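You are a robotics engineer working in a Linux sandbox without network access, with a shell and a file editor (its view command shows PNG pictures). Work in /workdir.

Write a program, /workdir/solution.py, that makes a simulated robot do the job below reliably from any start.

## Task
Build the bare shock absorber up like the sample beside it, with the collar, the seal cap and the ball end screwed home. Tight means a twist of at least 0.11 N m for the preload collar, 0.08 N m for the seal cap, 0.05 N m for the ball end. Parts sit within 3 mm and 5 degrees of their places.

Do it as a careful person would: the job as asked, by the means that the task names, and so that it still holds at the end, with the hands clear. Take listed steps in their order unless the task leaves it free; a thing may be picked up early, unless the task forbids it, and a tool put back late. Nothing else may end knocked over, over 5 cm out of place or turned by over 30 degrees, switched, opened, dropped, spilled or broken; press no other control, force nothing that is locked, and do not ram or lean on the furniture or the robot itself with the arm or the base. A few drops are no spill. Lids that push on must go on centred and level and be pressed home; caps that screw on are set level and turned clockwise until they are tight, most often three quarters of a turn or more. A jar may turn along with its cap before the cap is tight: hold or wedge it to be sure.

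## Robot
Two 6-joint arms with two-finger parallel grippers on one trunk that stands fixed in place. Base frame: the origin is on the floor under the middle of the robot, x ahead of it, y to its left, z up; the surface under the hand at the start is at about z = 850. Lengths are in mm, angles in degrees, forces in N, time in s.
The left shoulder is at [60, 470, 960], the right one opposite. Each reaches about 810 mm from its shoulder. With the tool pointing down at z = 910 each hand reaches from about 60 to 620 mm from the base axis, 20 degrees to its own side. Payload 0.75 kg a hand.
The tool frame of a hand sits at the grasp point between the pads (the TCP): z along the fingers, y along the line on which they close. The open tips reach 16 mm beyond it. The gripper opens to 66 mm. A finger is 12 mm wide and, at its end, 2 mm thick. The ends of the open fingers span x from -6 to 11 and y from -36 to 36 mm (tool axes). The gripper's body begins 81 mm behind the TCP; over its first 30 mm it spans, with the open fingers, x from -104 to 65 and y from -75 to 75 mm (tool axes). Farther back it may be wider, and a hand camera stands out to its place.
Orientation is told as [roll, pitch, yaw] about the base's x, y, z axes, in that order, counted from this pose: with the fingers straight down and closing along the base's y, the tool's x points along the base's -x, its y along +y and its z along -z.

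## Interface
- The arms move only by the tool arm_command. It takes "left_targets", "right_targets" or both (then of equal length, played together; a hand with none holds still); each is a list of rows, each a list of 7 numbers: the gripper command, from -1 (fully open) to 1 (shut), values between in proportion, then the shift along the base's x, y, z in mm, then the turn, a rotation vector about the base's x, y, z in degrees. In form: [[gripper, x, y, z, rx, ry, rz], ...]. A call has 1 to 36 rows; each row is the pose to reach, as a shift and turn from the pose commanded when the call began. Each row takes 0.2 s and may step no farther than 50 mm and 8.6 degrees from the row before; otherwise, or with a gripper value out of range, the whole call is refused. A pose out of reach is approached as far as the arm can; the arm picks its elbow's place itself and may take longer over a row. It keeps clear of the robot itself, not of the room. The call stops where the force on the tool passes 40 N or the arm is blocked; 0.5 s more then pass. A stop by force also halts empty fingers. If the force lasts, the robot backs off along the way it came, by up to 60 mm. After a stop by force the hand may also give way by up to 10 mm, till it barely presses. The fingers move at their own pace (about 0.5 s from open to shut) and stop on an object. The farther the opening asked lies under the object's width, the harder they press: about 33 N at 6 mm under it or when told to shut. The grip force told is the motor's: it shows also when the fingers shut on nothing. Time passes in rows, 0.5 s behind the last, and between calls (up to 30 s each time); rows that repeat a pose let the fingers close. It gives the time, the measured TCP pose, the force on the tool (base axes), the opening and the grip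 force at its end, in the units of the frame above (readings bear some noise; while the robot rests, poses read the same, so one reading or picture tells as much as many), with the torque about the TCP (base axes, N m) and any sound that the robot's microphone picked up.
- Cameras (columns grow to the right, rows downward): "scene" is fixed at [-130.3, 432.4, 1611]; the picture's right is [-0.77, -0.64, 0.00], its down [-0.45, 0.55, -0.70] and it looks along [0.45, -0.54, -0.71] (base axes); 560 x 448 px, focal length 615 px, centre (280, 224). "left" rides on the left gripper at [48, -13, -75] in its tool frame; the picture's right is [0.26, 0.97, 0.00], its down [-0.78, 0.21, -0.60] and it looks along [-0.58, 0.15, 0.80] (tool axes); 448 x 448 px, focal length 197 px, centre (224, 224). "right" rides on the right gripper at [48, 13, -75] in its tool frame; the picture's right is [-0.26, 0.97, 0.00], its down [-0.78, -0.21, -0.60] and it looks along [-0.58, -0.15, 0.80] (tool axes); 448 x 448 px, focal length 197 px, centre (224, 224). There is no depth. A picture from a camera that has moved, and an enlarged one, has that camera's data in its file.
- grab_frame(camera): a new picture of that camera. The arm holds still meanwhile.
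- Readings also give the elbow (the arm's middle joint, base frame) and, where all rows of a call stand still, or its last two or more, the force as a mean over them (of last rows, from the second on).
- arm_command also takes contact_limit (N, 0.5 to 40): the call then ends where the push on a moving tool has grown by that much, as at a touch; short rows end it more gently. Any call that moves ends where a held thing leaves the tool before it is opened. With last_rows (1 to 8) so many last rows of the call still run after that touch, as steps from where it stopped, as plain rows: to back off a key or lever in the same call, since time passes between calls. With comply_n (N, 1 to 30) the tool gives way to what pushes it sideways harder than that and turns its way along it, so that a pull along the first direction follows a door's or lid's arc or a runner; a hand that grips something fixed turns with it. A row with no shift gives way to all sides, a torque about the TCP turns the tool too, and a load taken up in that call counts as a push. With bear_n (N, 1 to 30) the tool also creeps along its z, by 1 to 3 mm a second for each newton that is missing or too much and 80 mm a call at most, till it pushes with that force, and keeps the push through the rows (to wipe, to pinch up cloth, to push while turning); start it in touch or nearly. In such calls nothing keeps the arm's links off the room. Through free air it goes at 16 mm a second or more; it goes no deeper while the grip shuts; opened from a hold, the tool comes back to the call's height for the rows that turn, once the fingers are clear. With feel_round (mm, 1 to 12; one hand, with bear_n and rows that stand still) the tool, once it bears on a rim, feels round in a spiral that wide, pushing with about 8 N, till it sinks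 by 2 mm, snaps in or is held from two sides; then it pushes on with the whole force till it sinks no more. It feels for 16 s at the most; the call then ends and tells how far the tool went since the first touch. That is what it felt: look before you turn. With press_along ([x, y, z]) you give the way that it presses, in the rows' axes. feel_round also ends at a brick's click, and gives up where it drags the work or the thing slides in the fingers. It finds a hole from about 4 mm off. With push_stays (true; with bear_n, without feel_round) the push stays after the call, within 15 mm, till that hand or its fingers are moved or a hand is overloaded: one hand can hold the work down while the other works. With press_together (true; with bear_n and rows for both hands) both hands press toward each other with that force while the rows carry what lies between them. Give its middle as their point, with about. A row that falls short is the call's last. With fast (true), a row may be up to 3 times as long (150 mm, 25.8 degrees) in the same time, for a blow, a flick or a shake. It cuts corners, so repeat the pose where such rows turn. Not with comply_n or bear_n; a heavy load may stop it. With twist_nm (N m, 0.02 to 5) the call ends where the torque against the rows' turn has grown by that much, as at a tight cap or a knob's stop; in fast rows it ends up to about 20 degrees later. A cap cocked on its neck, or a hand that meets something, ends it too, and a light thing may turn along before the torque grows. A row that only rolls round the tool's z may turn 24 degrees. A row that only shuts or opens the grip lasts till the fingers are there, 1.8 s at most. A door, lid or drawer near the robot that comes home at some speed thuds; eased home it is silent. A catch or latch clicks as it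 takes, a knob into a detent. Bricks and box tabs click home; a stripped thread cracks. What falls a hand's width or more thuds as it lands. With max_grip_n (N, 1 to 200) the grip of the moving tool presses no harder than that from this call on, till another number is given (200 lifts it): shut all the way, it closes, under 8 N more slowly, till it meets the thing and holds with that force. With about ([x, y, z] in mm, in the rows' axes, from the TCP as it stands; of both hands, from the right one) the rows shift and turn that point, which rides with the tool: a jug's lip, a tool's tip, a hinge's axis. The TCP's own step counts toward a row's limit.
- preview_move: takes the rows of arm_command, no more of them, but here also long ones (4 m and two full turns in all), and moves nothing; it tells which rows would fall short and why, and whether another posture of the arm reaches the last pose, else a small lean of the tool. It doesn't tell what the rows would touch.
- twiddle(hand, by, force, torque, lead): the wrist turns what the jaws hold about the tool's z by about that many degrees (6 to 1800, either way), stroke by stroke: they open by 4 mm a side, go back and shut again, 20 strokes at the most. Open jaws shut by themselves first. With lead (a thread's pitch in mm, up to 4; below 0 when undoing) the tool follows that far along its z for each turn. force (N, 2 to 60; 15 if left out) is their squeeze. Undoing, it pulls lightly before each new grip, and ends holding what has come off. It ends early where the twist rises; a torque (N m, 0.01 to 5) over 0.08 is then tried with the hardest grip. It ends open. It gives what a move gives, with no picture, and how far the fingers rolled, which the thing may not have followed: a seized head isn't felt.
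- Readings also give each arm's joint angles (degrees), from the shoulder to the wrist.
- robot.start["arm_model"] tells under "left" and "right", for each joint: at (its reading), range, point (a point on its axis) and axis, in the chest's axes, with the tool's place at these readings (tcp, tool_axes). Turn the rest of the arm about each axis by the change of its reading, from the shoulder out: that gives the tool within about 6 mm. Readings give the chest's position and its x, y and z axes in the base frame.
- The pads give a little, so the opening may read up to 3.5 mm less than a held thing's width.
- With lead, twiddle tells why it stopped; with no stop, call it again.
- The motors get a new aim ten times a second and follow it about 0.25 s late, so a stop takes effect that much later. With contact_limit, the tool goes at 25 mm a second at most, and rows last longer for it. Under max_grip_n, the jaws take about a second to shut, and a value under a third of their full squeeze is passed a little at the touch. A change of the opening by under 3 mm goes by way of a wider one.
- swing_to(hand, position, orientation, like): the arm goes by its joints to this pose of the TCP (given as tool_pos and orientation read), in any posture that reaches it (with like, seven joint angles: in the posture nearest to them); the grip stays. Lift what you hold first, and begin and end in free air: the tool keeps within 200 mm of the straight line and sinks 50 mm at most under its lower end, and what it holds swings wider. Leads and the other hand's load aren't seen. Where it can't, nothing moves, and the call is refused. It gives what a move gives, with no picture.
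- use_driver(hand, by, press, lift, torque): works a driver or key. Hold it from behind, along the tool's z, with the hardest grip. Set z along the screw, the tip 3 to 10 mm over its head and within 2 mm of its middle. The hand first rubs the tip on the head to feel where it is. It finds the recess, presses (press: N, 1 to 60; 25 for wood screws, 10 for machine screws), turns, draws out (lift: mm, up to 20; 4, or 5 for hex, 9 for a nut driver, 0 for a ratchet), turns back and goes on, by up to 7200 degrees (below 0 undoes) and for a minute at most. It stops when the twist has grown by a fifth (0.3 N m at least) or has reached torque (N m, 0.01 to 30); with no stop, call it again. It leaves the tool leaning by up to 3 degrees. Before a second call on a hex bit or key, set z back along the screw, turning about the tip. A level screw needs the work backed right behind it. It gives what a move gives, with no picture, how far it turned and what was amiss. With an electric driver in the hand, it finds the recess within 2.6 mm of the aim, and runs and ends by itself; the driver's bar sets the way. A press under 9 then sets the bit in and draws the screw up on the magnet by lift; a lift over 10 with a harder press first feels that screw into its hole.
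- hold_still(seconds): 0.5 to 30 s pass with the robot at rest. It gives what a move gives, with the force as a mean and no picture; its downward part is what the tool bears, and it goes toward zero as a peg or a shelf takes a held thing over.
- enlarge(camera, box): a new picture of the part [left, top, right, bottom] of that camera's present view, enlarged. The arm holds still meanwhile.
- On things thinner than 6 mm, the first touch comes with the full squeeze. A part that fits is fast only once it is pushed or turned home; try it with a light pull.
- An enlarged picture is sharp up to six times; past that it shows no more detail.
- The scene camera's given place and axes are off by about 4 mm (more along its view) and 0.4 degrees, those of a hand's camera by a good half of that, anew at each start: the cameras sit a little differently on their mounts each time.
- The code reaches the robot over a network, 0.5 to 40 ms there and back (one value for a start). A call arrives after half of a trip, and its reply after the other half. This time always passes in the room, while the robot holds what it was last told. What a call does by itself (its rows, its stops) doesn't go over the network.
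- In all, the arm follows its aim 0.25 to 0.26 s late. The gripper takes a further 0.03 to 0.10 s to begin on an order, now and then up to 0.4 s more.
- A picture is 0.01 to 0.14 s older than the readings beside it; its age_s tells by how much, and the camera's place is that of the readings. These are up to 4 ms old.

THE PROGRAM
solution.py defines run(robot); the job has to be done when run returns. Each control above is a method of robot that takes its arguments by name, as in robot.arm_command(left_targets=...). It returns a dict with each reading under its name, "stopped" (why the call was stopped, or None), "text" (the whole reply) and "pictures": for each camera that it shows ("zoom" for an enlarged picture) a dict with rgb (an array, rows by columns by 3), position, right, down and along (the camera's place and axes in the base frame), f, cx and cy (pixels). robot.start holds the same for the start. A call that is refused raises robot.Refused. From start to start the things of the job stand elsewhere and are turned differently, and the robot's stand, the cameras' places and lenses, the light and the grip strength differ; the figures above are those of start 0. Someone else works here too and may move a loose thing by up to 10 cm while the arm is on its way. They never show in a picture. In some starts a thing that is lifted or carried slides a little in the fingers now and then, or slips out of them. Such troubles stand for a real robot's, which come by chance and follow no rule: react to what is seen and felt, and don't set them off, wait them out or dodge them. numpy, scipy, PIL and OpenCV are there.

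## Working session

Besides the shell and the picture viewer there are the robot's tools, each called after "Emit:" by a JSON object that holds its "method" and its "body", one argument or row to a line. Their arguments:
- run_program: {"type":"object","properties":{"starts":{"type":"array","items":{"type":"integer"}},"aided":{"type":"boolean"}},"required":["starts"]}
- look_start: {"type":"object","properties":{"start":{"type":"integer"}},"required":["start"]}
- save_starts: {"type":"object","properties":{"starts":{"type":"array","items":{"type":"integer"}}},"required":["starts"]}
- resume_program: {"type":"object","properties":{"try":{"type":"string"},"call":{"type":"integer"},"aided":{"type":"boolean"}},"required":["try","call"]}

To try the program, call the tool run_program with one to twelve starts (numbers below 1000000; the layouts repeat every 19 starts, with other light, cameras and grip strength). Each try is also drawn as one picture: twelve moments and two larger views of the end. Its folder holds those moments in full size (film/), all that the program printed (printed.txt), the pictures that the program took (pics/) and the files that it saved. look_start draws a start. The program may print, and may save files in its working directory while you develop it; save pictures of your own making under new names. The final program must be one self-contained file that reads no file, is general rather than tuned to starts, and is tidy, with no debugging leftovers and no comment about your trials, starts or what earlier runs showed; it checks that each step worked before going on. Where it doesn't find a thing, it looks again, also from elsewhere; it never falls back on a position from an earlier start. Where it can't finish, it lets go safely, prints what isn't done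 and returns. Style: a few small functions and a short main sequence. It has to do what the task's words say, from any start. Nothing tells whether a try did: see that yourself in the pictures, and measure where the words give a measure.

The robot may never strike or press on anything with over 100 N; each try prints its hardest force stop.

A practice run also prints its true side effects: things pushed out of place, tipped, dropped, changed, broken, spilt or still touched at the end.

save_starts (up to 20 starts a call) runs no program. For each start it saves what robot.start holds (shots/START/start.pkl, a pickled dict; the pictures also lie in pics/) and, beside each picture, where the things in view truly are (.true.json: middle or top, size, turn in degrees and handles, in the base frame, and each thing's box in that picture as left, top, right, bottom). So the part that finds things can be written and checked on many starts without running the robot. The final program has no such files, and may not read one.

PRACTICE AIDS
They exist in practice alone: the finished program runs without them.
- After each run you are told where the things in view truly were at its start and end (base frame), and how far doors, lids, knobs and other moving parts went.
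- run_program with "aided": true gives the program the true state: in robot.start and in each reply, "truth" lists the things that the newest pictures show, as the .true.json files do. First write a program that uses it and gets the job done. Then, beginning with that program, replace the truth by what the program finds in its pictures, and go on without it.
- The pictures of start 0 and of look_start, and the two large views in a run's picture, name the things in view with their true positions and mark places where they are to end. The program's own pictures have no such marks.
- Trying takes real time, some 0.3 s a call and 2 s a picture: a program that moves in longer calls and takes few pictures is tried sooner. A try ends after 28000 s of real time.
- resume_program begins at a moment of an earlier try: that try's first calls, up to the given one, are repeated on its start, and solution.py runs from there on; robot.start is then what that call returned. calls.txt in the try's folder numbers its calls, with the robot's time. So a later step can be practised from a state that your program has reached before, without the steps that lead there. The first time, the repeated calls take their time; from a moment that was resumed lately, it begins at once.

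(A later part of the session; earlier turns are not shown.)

Emit:
{"method": "run_program", "body": {
  "starts": [211,216,219,223,309,318,320,321,302,305,311,314],
  "aided": true
}}

```text
start 211: the program ran to its end; ended at 716 s after 512 calls; force stops 0; side effects: none; picture: runs/024_start211/film.png
truly, at the start (base frame, mm): bump stop middle [258.0, -80.0, 855.0], turned 163.0 degrees; spacer ring middle [257.0, 258.0, 854.0], turned 47.0 degrees; shock spring middle [430.0, 164.0, 882.0], turned -54.0 degrees; spring cup middle [347.0, 25.0, 856.0], turned -132.0 degrees; preload collar middle [346.0, -62.0, 854.0], turned -23.0 degrees; seal cap middle [350.0, 365.0, 856.0], turned 43.0 degrees; ball end middle [227.0, -26.0, 864.0], turned -144.0 degrees; steering wheel middle [516.0, 306.0, 1002.0], turned to 0.0 degrees (shut 0.0, open 35.0); steering trim knob middle [557.0, 318.0, 1043.0], turned to -0.0 degrees (shut -90.0, open 90.0); transmitter power switch middle [557.0, 367.0, 1042.0], slid to 0.0 (shut 0.0, open 8.0); yellow-ringed spare front wheel middle [510.0, 200.0, 867.0], turned -90.0 degrees; radio transmitter middle [560.0, 332.0, 966.0], turned -90.0 degrees; truing lever middle [576.0, 53.0, 1005.0], turned to -0.0 degrees (shut 0.0, open 28.0); sanding block middle [540.0, -165.0, 865.0], turned 0.0 degrees; truer arbor middle [583.0, 30.0, 920.0], turned to -0.0 degrees (shut 0.0, open 360.0); tyre truer middle [600.0, 30.0, 910.0], turned -90.0 degrees
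truly, at the end (base frame, mm): bump stop middle [230.0, 131.0, 856.0], turned 161.0 degrees; spacer ring middle [325.0, 130.0, 897.0], turned -23.0 degrees; shock spring middle [430.0, 164.0, 882.0], turned -54.0 degrees; spring cup middle [347.0, 25.0, 856.0], turned -132.0 degrees; preload collar middle [325.0, 130.0, 889.0], turned -14.0 degrees; seal cap middle [325.0, 130.0, 936.0], turned 68.0 degrees; ball end middle [227.0, -26.0, 864.0], turned -144.0 degrees; transmitter power switch middle [557.0, 367.0, 1042.0], slid to 0.0 (shut 0.0, open 8.0); steering wheel middle [516.0, 306.0, 1002.0], turned to 0.0 degrees (shut 0.0, open 35.0); steering trim knob middle [557.0, 318.0, 1043.0], turned to -0.0 degrees (shut -90.0, open 90.0); radio transmitter middle [560.0, 332.0, 966.0], turned -90.0 degrees
truly, parts that move: steering wheel turns from 0 (shut) to 35 (open) degrees: 0 at the start, 0 to 0 on the way, 0 at the end; steering trim knob turns from -90 (shut) to 90 (open) degrees: -0 at the start, -0 to -0 on the way, -0 at the end; transmitter power switch slides from 0 (shut) to 8 (open) mm: 0 at the start, 0 to 0 on the way, 0 at the end; truing lever turns from 0 (shut) to 28 (open) degrees: -0 at the start, -0 to -0 on the way, -0 at the end; truer arbor turns from 0 (shut) to 360 (open) degrees: -0 at the start, -0 to -0 on the way, -0 at the end; truer switch slides from 0 (shut) to 12 (open) mm: 0 at the start, 0 to 0 on the way, 0 at the end; throttle trigger turns from 0 (shut) to 24 (open) degrees: -0 at the start, -0 to -0 on the way, -0 at the end
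The preload collar is screwed home with 0.39 N m.
Trying again: the seal cap does not show under the hand.
The seal cap is screwed home with 0.26 N m.
Trying again: the bump stop does not go down.
Trying again: the bump stop does not show between the fingers.
Trying again: the bump stop does not show between the fingers.
Trying again: the bump stop is no longer where it was.
Stopped: the bump stop could not be put on. Not done: bump stop, shock spring, spring cup, ball end.

start 216: the program ran to its end; ended at 1024 s after 707 calls; force stops 0; side effects: none; picture: runs/024_start216/film.png
truly, at the start (base frame, mm): bump stop middle [468.0, -220.0, 855.0], turned -133.0 degrees; spacer ring middle [360.0, 100.0, 854.0], turned -63.0 degrees; shock spring middle [431.0, -125.0, 882.0], turned -87.0 degrees; spring cup middle [398.0, 155.0, 856.0], turned 29.0 degrees; preload collar middle [477.0, -111.0, 854.0], turned -180.0 degrees; seal cap middle [447.0, -52.0, 856.0], turned 46.0 degrees; ball end middle [315.0, -40.0, 864.0], turned 161.0 degrees; steering wheel middle [566.0, 56.0, 1002.0], turned to 0.0 degrees (shut 0.0, open 35.0); steering trim knob middle [607.0, 68.0, 1043.0], turned to -0.0 degrees (shut -90.0, open 90.0); transmitter power switch middle [607.0, 117.0, 1042.0], slid to 0.0 (shut 0.0, open 8.0); truing lever middle [626.0, -197.0, 1005.0], turned to -0.0 degrees (shut 0.0, open 28.0); radio transmitter middle [610.0, 82.0, 966.0], turned -90.0 degrees; yellow-ringed spare front wheel middle [560.0, -50.0, 867.0], turned -90.0 degrees; truer arbor middle [633.0, -220.0, 920.0], turned to -0.0 degrees (shut 0.0, open 360.0); truer switch middle [594.0, -146.0, 890.0], slid to 0.0 (shut 0.0, open 12.0); sanding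 block middle [590.0, -415.0, 865.0], turned 0.0 degrees
truly, at the end (base frame, mm): bump stop middle [375.0, -120.0, 947.0], turned 95.0 degrees; spacer ring middle [375.0, -120.0, 897.0], turned -164.0 degrees; shock spring middle [375.0, -120.0, 933.0], turned -109.0 degrees; spring cup middle [375.0, -121.0, 968.0], turned 151.0 degrees; preload collar middle [375.0, -120.0, 888.0], turned 61.0 degrees; seal cap middle [375.0, -120.0, 936.0], turned -103.0 degrees; ball end middle [375.0, -120.0, 988.0], turned -17.0 degrees; pack C connector middle [556.0, 489.0, 879.0], turned to -0.0 degrees (shut 0.0, open 40.0); battery pack middle [556.0, 503.0, 869.0], turned -90.0 degrees; charging lead plug middle [565.0, 377.0, 853.0], turned 0.0 degrees; sanding block middle [590.0, -415.0, 865.0], turned 0.0 degrees
truly, parts that move: steering wheel turns from 0 (shut) to 35 (open) degrees: 0 at the start, 0 to 0 on the way, 0 at the end; steering trim knob turns from -90 (shut) to 90 (open) degrees: -0 at the start, -0 to -0 on the way, -0 at the end; transmitter power switch slides from 0 (shut) to 8 (open) mm: 0 at the start, 0 to 0 on the way, 0 at the end; truing lever turns from 0 (shut) to 28 (open) degrees: -0 at the start, -0 to -0 on the way, -0 at the end; truer arbor turns from 0 (shut) to 360 (open) degrees: -0 at the start, -0 to -0 on the way, -0 at the end; truer switch slides from 0 (shut) to 12 (open) mm: 0 at the start, 0 to 0 on the way, 0 at the end; pack C connector turns from 0 (shut) to 40 (open) degrees: -0 at the start, -0 to -0 on the way, -0 at the end; throttle trigger turns from 0 (shut) to 24 (open) degrees: -0 at the start, -0 to -0 on the way, -0 at the end
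The preload collar is screwed home with 0.28 N m.
Trying again: the spacer ring does not show under the hand.
The seal cap is screwed home with 0.14 N m.
The ball end is screwed home with 0.18 N m.
The shock absorber is built.

start 219: the program ran to its end; ended at 820 s after 636 calls; force stops 0; side effects: none; picture: runs/024_start219/film.png
truly, at the start (base frame, mm): bump stop middle [326.0, -75.0, 855.0], turned -93.0 degrees; spacer ring middle [436.0, 383.0, 854.0], turned -2.0 degrees; shock spring middle [411.0, -2.0, 882.0], turned -162.0 degrees; spring cup middle [458.0, 227.0, 856.0], turned 121.0 degrees; preload collar middle [503.0, 46.0, 854.0], turned 107.0 degrees; seal cap middle [374.0, 366.0, 856.0], turned -108.0 degrees; ball end middle [296.0, 121.0, 864.0], turned 66.0 degrees; steering wheel middle [566.0, 256.0, 1002.0], turned to 0.0 degrees (shut 0.0, open 35.0); steering trim knob middle [607.0, 268.0, 1043.0], turned to -0.0 degrees (shut -90.0, open 90.0); truing lever middle [626.0, 3.0, 1005.0], turned to -0.0 degrees (shut 0.0, open 28.0); yellow-ringed spare front wheel middle [560.0, 150.0, 867.0], turned -90.0 degrees; transmitter power switch middle [607.0, 317.0, 1042.0], slid to 0.0 (shut 0.0, open 8.0); truer switch middle [594.0, 54.0, 890.0], slid to 0.0 (shut 0.0, open 12.0); radio transmitter middle [610.0, 282.0, 966.0], turned -90.0 degrees; sanding block middle [590.0, -215.0, 865.0], turned 0.0 degrees; truer arbor middle [633.0, -20.0, 920.0], turned to -0.0 degrees (shut 0.0, open 360.0)
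truly, at the end (base frame, mm): bump stop middle [375.0, 80.0, 947.0], turned -87.0 degrees; spacer ring middle [375.0, 80.0, 897.0], turned -103.0 degrees; shock spring middle [375.0, 80.0, 933.0], turned -138.0 degrees; spring cup middle [375.0, 80.0, 968.0], turned -60.0 degrees; preload collar middle [375.0, 80.0, 888.0], turned -154.0 degrees; seal cap middle [375.0, 80.0, 936.0], turned -138.0 degrees; ball end middle [375.0, 80.0, 988.0], turned 93.0 degrees; transmitter power switch middle [607.0, 317.0, 1042.0], slid to 0.0 (shut 0.0, open 8.0); steering wheel middle [566.0, 256.0, 1002.0], turned to 0.0 degrees (shut 0.0, open 35.0); steering trim knob middle [607.0, 268.0, 1043.0], turned to -0.0 degrees (shut -90.0, open 90.0); radio transmitter middle [610.0, 282.0, 966.0], turned -90.0 degrees; pack C connector middle [556.0, 689.0, 879.0], turned to -0.0 degrees (shut 0.0, open 40.0)
truly, parts that move: steering wheel turns from 0 (shut) to 35 (open) degrees: 0 at the start, 0 to 0 on the way, 0 at the end; steering trim knob turns from -90 (shut) to 90 (open) degrees: -0 at the start, -0 to -0 on the way, -0 at the end; truing lever turns from 0 (shut) to 28 (open) degrees: -0 at the start, -0 to -0 on the way, -0 at the end; transmitter power switch slides from 0 (shut) to 8 (open) mm: 0 at the start, 0 to 0 on the way, 0 at the end; truer switch slides from 0 (shut) to 12 (open) mm: 0 at the start, 0 to 0 on the way, 0 at the end; truer arbor turns from 0 (shut) to 360 (open) degrees: -0 at the start, -0 to -0 on the way, -0 at the end; pack C connector turns from 0 (shut) to 40 (open) degrees: -0 at the start, -0 to -0 on the way, -0 at the end
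The preload collar is screwed home with 0.25 N m.
The seal cap is screwed home with 0.24 N m.
The ball end is screwed home with 0.13 N m.
The shock absorber is built.

start 223: the program ran to its end; ended at 1070 s after 771 calls; force stops 0; side effects: none; picture: runs/024_start223/film.png
truly, at the start (base frame, mm): bump stop middle [320.0, 44.0, 855.0], turned 24.0 degrees; spacer ring middle [366.0, 216.0, 854.0], turned 7.0 degrees; shock spring middle [347.0, -111.0, 882.0], turned -43.0 degrees; spring cup middle [325.0, 133.0, 856.0], turned -15.0 degrees; preload collar middle [443.0, 49.0, 854.0], turned 83.0 degrees; seal cap middle [498.0, 243.0, 856.0], turned -156.0 degrees; ball end middle [427.0, -82.0, 864.0], turned -175.0 degrees; steering wheel middle [566.0, 156.0, 1002.0], turned to 0.0 degrees (shut 0.0, open 35.0); steering trim knob middle [607.0, 168.0, 1043.0], turned to -0.0 degrees (shut -90.0, open 90.0); truing lever middle [625.0, -97.0, 1005.0], turned to -0.0 degrees (shut 0.0, open 28.0); transmitter power switch middle [607.0, 217.0, 1042.0], slid to 0.0 (shut 0.0, open 8.0); radio transmitter middle [610.0, 182.0, 966.0], turned -90.0 degrees; yellow-ringed spare front wheel middle [560.0, 50.0, 867.0], turned -90.0 degrees; truer arbor middle [633.0, -120.0, 920.0], turned to -0.0 degrees (shut 0.0, open 360.0); truer switch middle [594.0, -46.0, 890.0], slid to 0.0 (shut 0.0, open 12.0); sanding block middle [590.0, -315.0, 865.0], turned 0.0 degrees
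truly, at the end (base frame, mm): bump stop middle [375.0, -20.0, 947.0], turned 104.0 degrees; spacer ring middle [375.0, -20.0, 897.0], turned -4.0 degrees; shock spring middle [375.0, -21.0, 933.0], turned -24.0 degrees; spring cup middle [375.0, -20.0, 968.0], turned -14.0 degrees; preload collar middle [375.0, -20.0, 888.0], turned 4.0 degrees; seal cap middle [375.0, -20.0, 936.0], turned 180.0 degrees; ball end middle [375.0, -20.0, 988.0], turned -51.0 degrees; pack C connector middle [556.0, 589.0, 879.0], turned to -0.0 degrees (shut 0.0, open 40.0); charging lead plug middle [565.0, 477.0, 853.0], turned 0.0 degrees; battery pack middle [557.0, 603.0, 869.0], turned -90.0 degrees; transmitter power switch middle [607.0, 217.0, 1042.0], slid to 0.0 (shut 0.0, open 8.0)
truly, parts that move: steering wheel turns from 0 (shut) to 35 (open) degrees: 0 at the start, 0 to 0 on the way, 0 at the end; steering trim knob turns from -90 (shut) to 90 (open) degrees: -0 at the start, -0 to -0 on the way, -0 at the end; truing lever turns from 0 (shut) to 28 (open) degrees: -0 at the start, -0 to -0 on the way, -0 at the end; transmitter power switch slides from 0 (shut) to 8 (open) mm: 0 at the start, 0 to 0 on the way, 0 at the end; truer arbor turns from 0 (shut) to 360 (open) degrees: -0 at the start, -0 to -0 on the way, -0 at the end; truer switch slides from 0 (shut) to 12 (open) mm: 0 at the start, 0 to 0 on the way, 0 at the end; pack C connector turns from 0 (shut) to 40 (open) degrees: -0 at the start, -0 to -0 on the way, -0 at the end; throttle trigger turns from 0 (shut) to 24 (open) degrees: -0 at the start, -0 to -0 on the way, -0 at the end
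Trying again: the preload collar does not show under the hand.
The preload collar is screwed home with 0.45 N m.
The seal cap is screwed home with 0.18 N m.
The ball end is screwed home with 0.16 N m.
The shock absorber is built.

start 309: the program ran to its end; ended at 1217 s after 851 calls; force stops 7, the hardest at 48 N; side effects: none; picture: runs/024_start309/film.png
truly, at the start (base frame, mm): bump stop middle [370.0, 137.0, 855.0], turned 58.0 degrees; spacer ring middle [515.0, 176.0, 854.0], turned -62.0 degrees; shock spring middle [461.0, -78.0, 882.0], turned -45.0 degrees; spring cup middle [358.0, 342.0, 856.0], turned 78.0 degrees; preload collar middle [553.0, 18.0, 854.0], turned 127.0 degrees; seal cap middle [505.0, 222.0, 856.0], turned -178.0 degrees; ball end middle [349.0, 15.0, 864.0], turned -39.0 degrees; steering wheel middle [616.0, 206.0, 1002.0], turned to 0.0 degrees (shut 0.0, open 35.0); steering trim knob middle [657.0, 218.0, 1043.0], turned to -0.0 degrees (shut -90.0, open 90.0); transmitter power switch middle [657.0, 267.0, 1042.0], slid to 0.0 (shut 0.0, open 8.0); radio transmitter middle [660.0, 232.0, 966.0], turned -90.0 degrees; yellow-ringed spare front wheel middle [610.0, 100.0, 867.0], turned -90.0 degrees; truing lever middle [675.0, -47.0, 1005.0], turned to -0.0 degrees (shut 0.0, open 28.0)
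truly, at the end (base frame, mm): bump stop middle [337.0, 173.0, 855.0], turned 104.0 degrees; spacer ring middle [425.0, 30.0, 897.0], turned -22.0 degrees; shock spring middle [461.0, -78.0, 882.0], turned -45.0 degrees; spring cup middle [358.0, 342.0, 856.0], turned 78.0 degrees; preload collar middle [425.0, 30.0, 889.0], turned -172.0 degrees; seal cap middle [425.0, 30.0, 936.0], turned -133.0 degrees; ball end middle [349.0, 15.0, 864.0], turned -39.0 degrees; transmitter power switch middle [657.0, 267.0, 1042.0], slid to 0.0 (shut 0.0, open 8.0); steering wheel middle [616.0, 206.0, 1002.0], turned to 0.0 degrees (shut 0.0, open 35.0); pack C connector middle [606.0, 639.0, 879.0], turned to -0.0 degrees (shut 0.0, open 40.0)
truly, parts that move: steering wheel turns from 0 (shut) to 35 (open) degrees: 0 at the start, 0 to 0 on the way, 0 at the end; steering trim knob turns from -90 (shut) to 90 (open) degrees: -0 at the start, -0 to -0 on the way, -0 at the end; transmitter power switch slides from 0 (shut) to 8 (open) mm: 0 at the start, 0 to 0 on the way, 0 at the end; truing lever turns from 0 (shut) to 28 (open) degrees: -0 at the start, -0 to -0 on the way, -0 at the end; truer switch slides from 0 (shut) to 12 (open) mm: 0 at the start, 0 to 0 on the way, 0 at the end; truer arbor turns from 0 (shut) to 360 (open) degrees: -0 at the start, -0 to -0 on the way, -0 at the end; throttle trigger turns from 0 (shut) to 24 (open) degrees: -0 at the start, -0 to -0 on the way, -0 at the end; pack C connector turns from 0 (shut) to 40 (open) degrees: -0 at the start, -0 to -0 on the way, -0 at the end
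The preload collar is screwed home with 0.25 N m.
The seal cap is screwed home with 0.19 N m.
Trying again: the bump stop does not go down.
Trying again: the bump stop does not go down.
Trying again: the bump stop does not go down.
Trying again: the left arm was stopped: stopped in row 2 (left hand): the force on the tool passed its limit at 43 N (the readings are from after the stop); the commanded pose is now the measured one.
Trying again: the left arm was stopped: it fell short.
Trying again: the bump stop does not go down.
Trying again: the left arm was stopped: stopped in row 2 (left hand): the force on the tool passed its limit at 44 N (the readings are from after the stop); the commanded pose is now the measured one.
Trying again: the bump stop does not go down.
Trying again: the bump stop does not go down.
Trying again: the left arm was stopped: stopped in row 1 (left hand): the force on the tool passed its limit at 44 N (the readings are from after the stop); the commanded pose is now the measured one.
Trying again: the bump stop does not go down.
Trying again: the bump stop does not go down.
Trying again: the left arm was stopped: stopped in row 2 (left hand): the force on the tool passed its limit at 40 N (the readings are from after the stop); the commanded pose is now the measured one.
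Trying again: the bump stop does not go down.
Trying again: the bump stop does not go down.
Trying again: the left arm was stopped: stopped in row 2 (left hand): the force on the tool passed its limit at 45 N (the readings are from after the stop); the commanded pose is now the measured one.
Trying again: the bump stop does not go down.
Trying again: the bump stop does not go down.
Trying again: the left arm was stopped: stopped in row 2 (left hand): the force on the tool passed its limit at 40 N (the readings are from after the stop); the commanded pose is now the measured one.
Trying again: the bump stop does not go down.
Trying again: the bump stop does not go down.
Trying again: the left arm was stopped: stopped in row 2 (left hand): the force on the tool passed its limit at 48 N (the readings are from after the stop); the commanded pose is now the measured one.
Trying again: the bump stop does not go down.
Stopped: the bump stop could not be put on. Not done: bump stop, shock spring, spring cup, ball end.

start 318: the program ran to its end; ended at 1052 s after 754 calls; force stops 0; side effects: none; picture: runs/024_start318/film.png
truly, at the start (base frame, mm): bump stop middle [320.0, 44.0, 855.0], turned 24.0 degrees; spacer ring middle [366.0, 216.0, 854.0], turned 7.0 degrees; shock spring middle [347.0, -110.0, 882.0], turned -43.0 degrees; spring cup middle [325.0, 133.0, 856.0], turned -15.0 degrees; preload collar middle [443.0, 49.0, 854.0], turned 83.0 degrees; seal cap middle [498.0, 244.0, 856.0], turned -156.0 degrees; ball end middle [427.0, -81.0, 864.0], turned -175.0 degrees; steering wheel middle [566.0, 156.0, 1002.0], turned to 0.0 degrees (shut 0.0, open 35.0); steering trim knob middle [607.0, 168.0, 1043.0], turned to -0.0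 degrees (shut -90.0, open 90.0); transmitter power switch middle [607.0, 217.0, 1042.0], slid to 0.0 (shut 0.0, open 8.0); yellow-ringed spare front wheel middle [560.0, 50.0, 867.0], turned -90.0 degrees; radio transmitter middle [610.0, 182.0, 966.0], turned -90.0 degrees; truing lever middle [626.0, -97.0, 1005.0], turned to -0.0 degrees (shut 0.0, open 28.0); truer switch middle [594.0, -46.0, 890.0], slid to 0.0 (shut 0.0, open 12.0); truer arbor middle [633.0, -120.0, 920.0], turned to -0.0 degrees (shut 0.0, open 360.0)
truly, at the end (base frame, mm): bump stop middle [375.0, -20.0, 947.0], turned 95.0 degrees; spacer ring middle [375.0, -20.0, 897.0], turned 19.0 degrees; shock spring middle [374.0, -20.0, 933.0], turned -35.0 degrees; spring cup middle [375.0, -20.0, 968.0], turned -9.0 degrees; preload collar middle [375.0, -20.0, 888.0], turned 177.0 degrees; seal cap middle [375.0, -20.0, 936.0], turned -162.0 degrees; ball end middle [375.0, -20.0, 988.0], turned -55.0 degrees; battery pack middle [556.0, 603.0, 869.0], turned -90.0 degrees; transmitter power switch middle [607.0, 217.0, 1042.0], slid to 0.0 (shut 0.0, open 8.0)
truly, parts that move: steering wheel turns from 0 (shut) to 35 (open) degrees: 0 at the start, 0 to 0 on the way, 0 at the end; steering trim knob turns from -90 (shut) to 90 (open) degrees: -0 at the start, -0 to -0 on the way, -0 at the end; transmitter power switch slides from 0 (shut) to 8 (open) mm: 0 at the start, 0 to 0 on the way, 0 at the end; truing lever turns from 0 (shut) to 28 (open) degrees: -0 at the start, -0 to -0 on the way, -0 at the end; truer switch slides from 0 (shut) to 12 (open) mm: 0 at the start, 0 to 0 on the way, 0 at the end; truer arbor turns from 0 (shut) to 360 (open) degrees: -0 at the start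, -0 to -0 on the way, -0 at the end; throttle trigger turns from 0 (shut) to 24 (open) degrees: -0 at the start, -0 to -0 on the way, -0 at the end
The preload collar is screwed home with 0.26 N m.
The seal cap is screwed home with 0.26 N m.
The ball end is screwed home with 0.12 N m.
The shock absorber is built.

start 320: the program ran to its end; ended at 1147 s after 805 calls; force stops 1, the hardest at 40 N; side effects: none; picture: runs/024_start320/film.png
truly, at the start (base frame, mm): bump stop middle [290.0, 71.0, 855.0], turned 8.0 degrees; spacer ring middle [425.0, 304.0, 854.0], turned -8.0 degrees; shock spring middle [360.0, -146.0, 882.0], turned 12.0 degrees; spring cup middle [493.0, -44.0, 856.0], turned 166.0 degrees; preload collar middle [444.0, -99.0, 854.0], turned 136.0 degrees; seal cap middle [455.0, 99.0, 856.0], turned -82.0 degrees; ball end middle [317.0, -214.0, 864.0], turned -86.0 degrees; steering wheel middle [566.0, 156.0, 1002.0], turned to 0.0 degrees (shut 0.0, open 35.0); steering trim knob middle [607.0, 168.0, 1043.0], turned to -0.0 degrees (shut -90.0, open 90.0); truing lever middle [626.0, -97.0, 1005.0], turned to -0.0 degrees (shut 0.0, open 28.0); yellow-ringed spare front wheel middle [560.0, 50.0, 867.0], turned -90.0 degrees; transmitter power switch middle [607.0, 217.0, 1042.0], slid to 0.0 (shut 0.0, open 8.0); radio transmitter middle [610.0, 182.0, 966.0], turned -90.0 degrees; truer switch middle [594.0, -46.0, 890.0], slid to 0.0 (shut 0.0, open 12.0); truer arbor middle [633.0, -120.0, 920.0], turned to -0.0 degrees (shut 0.0, open 360.0); sanding block middle [590.0, -315.0, 865.0], turned 0.0 degrees
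truly, at the end (base frame, mm): bump stop middle [375.0, -20.0, 947.0], turned 7.0 degrees; spacer ring middle [375.0, -20.0, 897.0], turned 10.0 degrees; shock spring middle [374.0, -20.0, 933.0], turned 27.0 degrees; spring cup middle [375.0, -20.0, 968.0], turned 26.0 degrees; preload collar middle [375.0, -20.0, 888.0], turned 95.0 degrees; seal cap middle [375.0, -20.0, 936.0], turned -47.0 degrees; ball end middle [375.0, -20.0, 988.0], turned -165.0 degrees; battery pack middle [556.0, 603.0, 869.0], turned -90.0 degrees; transmitter power switch middle [607.0, 217.0, 1042.0], slid to 0.0 (shut 0.0, open 8.0)
truly, parts that move: steering wheel turns from 0 (shut) to 35 (open) degrees: 0 at the start, 0 to 0 on the way, 0 at the end; steering trim knob turns from -90 (shut) to 90 (open) degrees: -0 at the start, -0 to -0 on the way, -0 at the end; truing lever turns from 0 (shut) to 28 (open) degrees: -0 at the start, -0 to -0 on the way, -0 at the end; transmitter power switch slides from 0 (shut) to 8 (open) mm: 0 at the start, 0 to 0 on the way, 0 at the end; truer switch slides from 0 (shut) to 12 (open) mm: 0 at the start, 0 to 0 on the way, 0 at the end; truer arbor turns from 0 (shut) to 360 (open) degrees: -0 at the start, -0 to -0 on the way, -0 at the end; throttle trigger turns from 0 (shut) to 24 (open) degrees: -0 at the start, -0 to -0 on the way, -0 at the end
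The preload collar is screwed home with 0.27 N m.
Trying again: the spacer ring does not show under the hand.
Trying again: the right arm was stopped: stopped in row 2 (right hand): the force on the tool passed its limit at 40 N (the readings are from after the stop); the commanded pose is now the measured one.
Trying again: the right arm was stopped: it fell short.
The seal cap is screwed home with 0.13 N m.
The ball end is screwed home with 0.11 N m.
The shock absorber is built.

start 321: the program ran to its end; ended at 1101 s after 790 calls; force stops 0; side effects: none; picture: runs/024_start321/film.png
truly, at the start (base frame, mm): bump stop middle [301.0, -17.0, 855.0], turned 10.0 degrees; spacer ring middle [319.0, 224.0, 854.0], turned 50.0 degrees; shock spring middle [449.0, -94.0, 882.0], turned 95.0 degrees; spring cup middle [306.0, 326.0, 856.0], turned -15.0 degrees; preload collar middle [397.0, -159.0, 854.0], turned -66.0 degrees; seal cap middle [476.0, 92.0, 856.0], turned -174.0 degrees; ball end middle [296.0, -135.0, 864.0], turned -165.0 degrees; pack C connector middle [556.0, 589.0, 879.0], turned to -0.0 degrees (shut 0.0, open 40.0); charging lead plug middle [565.0, 477.0, 853.0], turned 0.0 degrees; battery pack middle [556.0, 603.0, 869.0], turned -90.0 degrees; transmitter power switch middle [607.0, 217.0, 1042.0], slid to 0.0 (shut 0.0, open 8.0); red charging lead middle [623.0, 385.0, 853.0]; black charging lead middle [626.0, 392.0, 854.0]; truing lever middle [626.0, -97.0, 1005.0], turned to -0.0 degrees (shut 0.0, open 28.0); pack D connector middle [656.0, 589.0, 879.0], turned to -0.0 degrees (shut 0.0, open 40.0); sanding block middle [590.0, -315.0, 865.0], turned 0.0 degrees
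truly, at the end (base frame, mm): bump stop middle [375.0, -20.0, 947.0], turned 27.0 degrees; spacer ring middle [375.0, -20.0, 897.0], turned 74.0 degrees; shock spring middle [375.0, -21.0, 933.0], turned 70.0 degrees; spring cup middle [375.0, -20.0, 968.0], turned -23.0 degrees; preload collar middle [375.0, -20.0, 888.0], turned -69.0 degrees; seal cap middle [375.0, -20.0, 936.0], turned -150.0 degrees; ball end middle [375.0, -20.0, 988.0], turned 86.0 degrees; pack C connector middle [556.0, 589.0, 879.0], turned to -0.0 degrees (shut 0.0, open 40.0); charging lead plug middle [565.0, 477.0, 853.0], turned 0.0 degrees; battery pack middle [556.0, 603.0, 869.0], turned -90.0 degrees; transmitter power switch middle [607.0, 217.0, 1042.0], slid to 0.0 (shut 0.0, open 8.0)
truly, parts that move: pack C connector turns from 0 (shut) to 40 (open) degrees: -0 at the start, -0 to -0 on the way, -0 at the end; transmitter power switch slides from 0 (shut) to 8 (open) mm: 0 at the start, 0 to 0 on the way, 0 at the end; truing lever turns from 0 (shut) to 28 (open) degrees: -0 at the start, -0 to -0 on the way, -0 at the end; pack D connector turns from 0 (shut) to 40 (open) degrees: -0 at the start, -0 to -0 on the way, -0 at the end; truer arbor turns from 0 (shut) to 360 (open) degrees: -0 at the start, -0 to -0 on the way, -0 at the end; steering wheel turns from 0 (shut) to 35 (open) degrees: 0 at the start, 0 to 0 on the way, 0 at the end; steering trim knob turns from -90 (shut) to 90 (open) degrees: -0 at the start, -0 to -0 on the way, -0 at the end; throttle trigger turns from 0 (shut) to 24 (open) degrees: -0 at the start, -0 to -0 on the way, -0 at the end
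The preload collar is screwed home with 0.28 N m.
Trying again: the spacer ring does not show under the hand.
The seal cap is screwed home with 0.23 N m.
The ball end is screwed home with 0.15 N m.
The shock absorber is built.

start 302: the program ran to its end; ended at 1126 s after 814 calls; force stops 0; side effects: none; picture: runs/024_start302/film.png
truly, at the start (base frame, mm): bump stop middle [301.0, -17.0, 855.0], turned 10.0 degrees; spacer ring middle [319.0, 224.0, 854.0], turned 50.0 degrees; shock spring middle [449.0, -94.0, 882.0], turned 95.0 degrees; spring cup middle [306.0, 326.0, 856.0], turned -15.0 degrees; preload collar middle [397.0, -159.0, 854.0], turned -66.0 degrees; seal cap middle [476.0, 91.0, 856.0], turned -174.0 degrees; ball end middle [296.0, -135.0, 864.0], turned -165.0 degrees; steering wheel middle [566.0, 156.0, 1002.0], turned to 0.0 degrees (shut 0.0, open 35.0); steering trim knob middle [607.0, 168.0, 1043.0], turned to -0.0 degrees (shut -90.0, open 90.0); truing lever middle [625.0, -97.0, 1005.0], turned to -0.0 degrees (shut 0.0, open 28.0); transmitter power switch middle [607.0, 217.0, 1042.0], slid to 0.0 (shut 0.0, open 8.0); yellow-ringed spare front wheel middle [560.0, 50.0, 867.0], turned -90.0 degrees; radio transmitter middle [610.0, 182.0, 966.0], turned -90.0 degrees; throttle trigger middle [610.0, 209.0, 951.0], turned to -0.0 degrees (shut 0.0, open 24.0); truer arbor middle [633.0, -120.0, 920.0], turned to -0.0 degrees (shut 0.0, open 360.0); sanding block middle [590.0, -315.0, 865.0], turned 0.0 degrees
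truly, at the end (base frame, mm): bump stop middle [375.0, -20.0, 947.0], turned -165.0 degrees; spacer ring middle [375.0, -20.0, 897.0], turned 49.0 degrees; shock spring middle [375.0, -21.0, 933.0], turned -135.0 degrees; spring cup middle [375.0, -20.0, 968.0], turned -22.0 degrees; preload collar middle [375.0, -20.0, 888.0], turned -77.0 degrees; seal cap middle [375.0, -20.0, 936.0], turned -106.0 degrees; ball end middle [375.0, -20.0, 988.0], turned 106.0 degrees; charging lead plug middle [565.0, 477.0, 853.0], turned 0.0 degrees; battery pack middle [557.0, 603.0, 869.0], turned -90.0 degrees; transmitter power switch middle [607.0, 217.0, 1042.0], slid to 0.0 (shut 0.0, open 8.0); sanding block middle [590.0, -315.0, 865.0], turned 0.0 degrees
truly, parts that move: steering wheel turns from 0 (shut) to 35 (open) degrees: 0 at the start, 0 to 0 on the way, 0 at the end; steering trim knob turns from -90 (shut) to 90 (open) degrees: -0 at the start, -0 to -0 on the way, -0 at the end; truing lever turns from 0 (shut) to 28 (open) degrees: -0 at the start, -0 to -0 on the way, -0 at the end; transmitter power switch slides from 0 (shut) to 8 (open) mm: 0 at the start, 0 to 0 on the way, 0 at the end; throttle trigger turns from 0 (shut) to 24 (open) degrees: -0 at the start, -0 to -0 on the way, -0 at the end; truer arbor turns from 0 (shut) to 360 (open) degrees: -0 at the start, -0 to -0 on the way, -0 at the end; truer switch slides from 0 (shut) to 12 (open) mm: 0 at the start, 0 to 0 on the way, 0 at the end
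Trying again: the preload collar does not show under the hand.
The preload collar is screwed home with 0.24 N m.
The seal cap is screwed home with 0.14 N m.
The ball end is screwed home with 0.15 N m.
The shock absorber is built.

start 305: the program ran to its end; ended at 848 s after 678 calls; force stops 0; side effects: none; picture: runs/024_start305/film.png
truly, at the start (base frame, mm): bump stop middle [261.0, -11.0, 855.0], turned 86.0 degrees; spacer ring middle [408.0, 206.0, 854.0], turned -52.0 degrees; shock spring middle [387.0, 80.0, 882.0], turned -138.0 degrees; spring cup middle [405.0, 414.0, 856.0], turned 103.0 degrees; preload collar middle [446.0, 13.0, 854.0], turned 142.0 degrees; seal cap middle [266.0, 276.0, 856.0], turned -91.0 degrees; ball end middle [311.0, 53.0, 864.0], turned -110.0 degrees; steering wheel middle [516.0, 306.0, 1002.0], turned to 0.0 degrees (shut 0.0, open 35.0); steering trim knob middle [557.0, 318.0, 1043.0], turned to -0.0 degrees (shut -90.0, open 90.0); transmitter power switch middle [557.0, 367.0, 1042.0], slid to 0.0 (shut 0.0, open 8.0); yellow-ringed spare front wheel middle [510.0, 200.0, 867.0], turned -90.0 degrees; truing lever middle [576.0, 53.0, 1005.0], turned to -0.0 degrees (shut 0.0, open 28.0); radio transmitter middle [560.0, 332.0, 966.0], turned -90.0 degrees; truer switch middle [544.0, 104.0, 890.0], slid to 0.0 (shut 0.0, open 12.0); truer arbor middle [583.0, 30.0, 920.0], turned to -0.0 degrees (shut 0.0, open 360.0); sanding block middle [540.0, -165.0, 865.0], turned 0.0 degrees
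truly, at the end (base frame, mm): bump stop middle [325.0, 130.0, 947.0], turned 105.0 degrees; spacer ring middle [325.0, 130.0, 897.0], turned -51.0 degrees; shock spring middle [326.0, 130.0, 933.0], turned -77.0 degrees; spring cup middle [325.0, 130.0, 968.0], turned 176.0 degrees; seal cap middle [325.0, 130.0, 936.0], turned -151.0 degrees; ball end middle [325.0, 130.0, 988.0], turned 175.0 degrees; transmitter power switch middle [557.0, 367.0, 1042.0], slid to 0.0 (shut 0.0, open 8.0); steering wheel middle [516.0, 306.0, 1002.0], turned to 0.0 degrees (shut 0.0, open 35.0); steering trim knob middle [557.0, 318.0, 1043.0], turned to -0.0 degrees (shut -90.0, open 90.0); radio transmitter middle [560.0, 332.0, 966.0], turned -90.0 degrees; red charging lead middle [573.0, 535.0, 853.0]
truly, parts that move: steering wheel turns from 0 (shut) to 35 (open) degrees: 0 at the start, 0 to 0 on the way, 0 at the end; steering trim knob turns from -90 (shut) to 90 (open) degrees: -0 at the start, -0 to -0 on the way, -0 at the end; transmitter power switch slides from 0 (shut) to 8 (open) mm: 0 at the start, 0 to 0 on the way, 0 at the end; truing lever turns from 0 (shut) to 28 (open) degrees: -0 at the start, -0 to -0 on the way, -0 at the end; truer switch slides from 0 (shut) to 12 (open) mm: 0 at the start, 0 to 0 on the way, 0 at the end; truer arbor turns from 0 (shut) to 360 (open) degrees: -0 at the start, -0 to -0 on the way, -0 at the end
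The preload collar is screwed home with 0.26 N m.
The seal cap is screwed home with 0.17 N m.
The ball end is screwed home with 0.11 N m.
The shock absorber is built.

start 311: the program ran to its end; ended at 934 s after 689 calls; force stops 0; side effects: none; picture: runs/024_start311/film.png
truly, at the start (base frame, mm): bump stop middle [468.0, -220.0, 855.0], turned -133.0 degrees; spacer ring middle [360.0, 100.0, 854.0], turned -63.0 degrees; shock spring middle [431.0, -125.0, 882.0], turned -87.0 degrees; spring cup middle [398.0, 155.0, 856.0], turned 29.0 degrees; preload collar middle [477.0, -111.0, 854.0], turned -180.0 degrees; seal cap middle [447.0, -52.0, 856.0], turned 46.0 degrees; ball end middle [315.0, -40.0, 864.0], turned 161.0 degrees; steering wheel middle [566.0, 56.0, 1002.0], turned to 0.0 degrees (shut 0.0, open 35.0); steering trim knob middle [607.0, 68.0, 1043.0], turned to -0.0 degrees (shut -90.0, open 90.0); transmitter power switch middle [607.0, 117.0, 1042.0], slid to 0.0 (shut 0.0, open 8.0); truing lever middle [626.0, -197.0, 1005.0], turned to -0.0 degrees (shut 0.0, open 28.0); radio transmitter middle [610.0, 82.0, 966.0], turned -90.0 degrees; truer switch middle [594.0, -146.0, 890.0], slid to 0.0 (shut 0.0, open 12.0); yellow-ringed spare front wheel middle [560.0, -50.0, 867.0], turned -90.0 degrees; truer arbor middle [633.0, -220.0, 920.0], turned to -0.0 degrees (shut 0.0, open 360.0); tyre truer middle [650.0, -220.0, 910.0], turned -90.0 degrees
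truly, at the end (base frame, mm): bump stop middle [375.0, -120.0, 947.0], turned 96.0 degrees; spacer ring middle [375.0, -120.0, 897.0], turned -63.0 degrees; shock spring middle [375.0, -119.0, 933.0], turned 152.0 degrees; spring cup middle [375.0, -120.0, 968.0], turned -53.0 degrees; preload collar middle [375.0, -120.0, 888.0], turned 61.0 degrees; seal cap middle [375.0, -120.0, 936.0], turned -117.0 degrees; ball end middle [375.0, -120.0, 988.0], turned -14.0 degrees; pack C connector middle [556.0, 489.0, 879.0], turned to -0.0 degrees (shut 0.0, open 40.0); battery pack middle [556.0, 503.0, 869.0], turned -90.0 degrees; charging lead plug middle [565.0, 377.0, 853.0], turned 0.0 degrees; sanding block middle [590.0, -415.0, 865.0], turned 0.0 degrees
truly, parts that move: steering wheel turns from 0 (shut) to 35 (open) degrees: 0 at the start, 0 to 0 on the way, 0 at the end; steering trim knob turns from -90 (shut) to 90 (open) degrees: -0 at the start, -0 to -0 on the way, -0 at the end; transmitter power switch slides from 0 (shut) to 8 (open) mm: 0 at the start, 0 to 0 on the way, 0 at the end; truing lever turns from 0 (shut) to 28 (open) degrees: -0 at the start, -0 to -0 on the way, -0 at the end; truer switch slides from 0 (shut) to 12 (open) mm: 0 at the start, 0 to 0 on the way, 0 at the end; truer arbor turns from 0 (shut) to 360 (open) degrees: -0 at the start, -0 to -0 on the way, -0 at the end; pack C connector turns from 0 (shut) to 40 (open) degrees: -0 at the start, -0 to -0 on the way, -0 at the end; throttle trigger turns from 0 (shut) to 24 (open) degrees: -0 at the start, -0 to -0 on the way, -0 at the end
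The preload collar is screwed home with 0.37 N m.
The seal cap is screwed home with 0.15 N m.
The ball end is screwed home with 0.11 N m.
The shock absorber is built.

start 314: the program ran to its end; ended at 849 s after 671 calls; force stops 0; side effects: none; picture: runs/024_start314/film.png
truly, at the start (base frame, mm): bump stop middle [326.0, -75.0, 855.0], turned -93.0 degrees; spacer ring middle [436.0, 383.0, 854.0], turned -2.0 degrees; shock spring middle [411.0, -2.0, 882.0], turned -162.0 degrees; spring cup middle [458.0, 227.0, 856.0], turned 121.0 degrees; preload collar middle [503.0, 46.0, 854.0], turned 107.0 degrees; seal cap middle [374.0, 366.0, 856.0], turned -108.0 degrees; ball end middle [296.0, 121.0, 864.0], turned 66.0 degrees; steering wheel middle [566.0, 256.0, 1002.0], turned to 0.0 degrees (shut 0.0, open 35.0); steering trim knob middle [607.0, 268.0, 1043.0], turned to -0.0 degrees (shut -90.0, open 90.0); transmitter power switch middle [607.0, 317.0, 1042.0], slid to 0.0 (shut 0.0, open 8.0); radio transmitter middle [610.0, 282.0, 966.0], turned -90.0 degrees; yellow-ringed spare front wheel middle [560.0, 150.0, 867.0], turned -90.0 degrees; truing lever middle [626.0, 3.0, 1005.0], turned to -0.0 degrees (shut 0.0, open 28.0); truer switch middle [594.0, 54.0, 890.0], slid to 0.0 (shut 0.0, open 12.0); truer arbor middle [633.0, -20.0, 920.0], turned to -0.0 degrees (shut 0.0, open 360.0); sanding block middle [590.0, -215.0, 865.0], turned 0.0 degrees
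truly, at the end (base frame, mm): bump stop middle [375.0, 80.0, 947.0], turned 131.0 degrees; spacer ring middle [375.0, 80.0, 897.0], turned -111.0 degrees; shock spring middle [375.0, 81.0, 933.0], turned -76.0 degrees; spring cup middle [375.0, 80.0, 968.0], turned 162.0 degrees; preload collar middle [375.0, 80.0, 888.0], turned -134.0 degrees; seal cap middle [375.0, 80.0, 936.0], turned -153.0 degrees; ball end middle [375.0, 80.0, 988.0], turned 70.0 degrees; transmitter power switch middle [607.0, 317.0, 1042.0], slid to 0.0 (shut 0.0, open 8.0); steering wheel middle [566.0, 256.0, 1002.0], turned to 0.0 degrees (shut 0.0, open 35.0); steering trim knob middle [607.0, 268.0, 1043.0], turned to -0.0 degrees (shut -90.0, open 90.0); radio transmitter middle [610.0, 282.0, 966.0], turned -90.0 degrees
truly, parts that move: steering wheel turns from 0 (shut) to 35 (open) degrees: 0 at the start, 0 to 0 on the way, 0 at the end; steering trim knob turns from -90 (shut) to 90 (open) degrees: -0 at the start, -0 to -0 on the way, -0 at the end; transmitter power switch slides from 0 (shut) to 8 (open) mm: 0 at the start, 0 to 0 on the way, 0 at the end; truing lever turns from 0 (shut) to 28 (open) degrees: -0 at the start, -0 to -0 on the way, -0 at the end; truer switch slides from 0 (shut) to 12 (open) mm: 0 at the start, 0 to 0 on the way, 0 at the end; truer arbor turns from 0 (shut) to 360 (open) degrees: -0 at the start, -0 to -0 on the way, -0 at the end
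The preload collar is screwed home with 0.26 N m.
The seal cap is screwed home with 0.29 N m.
The ball end is screwed home with 0.13 N m.
The shock absorber is built.
```

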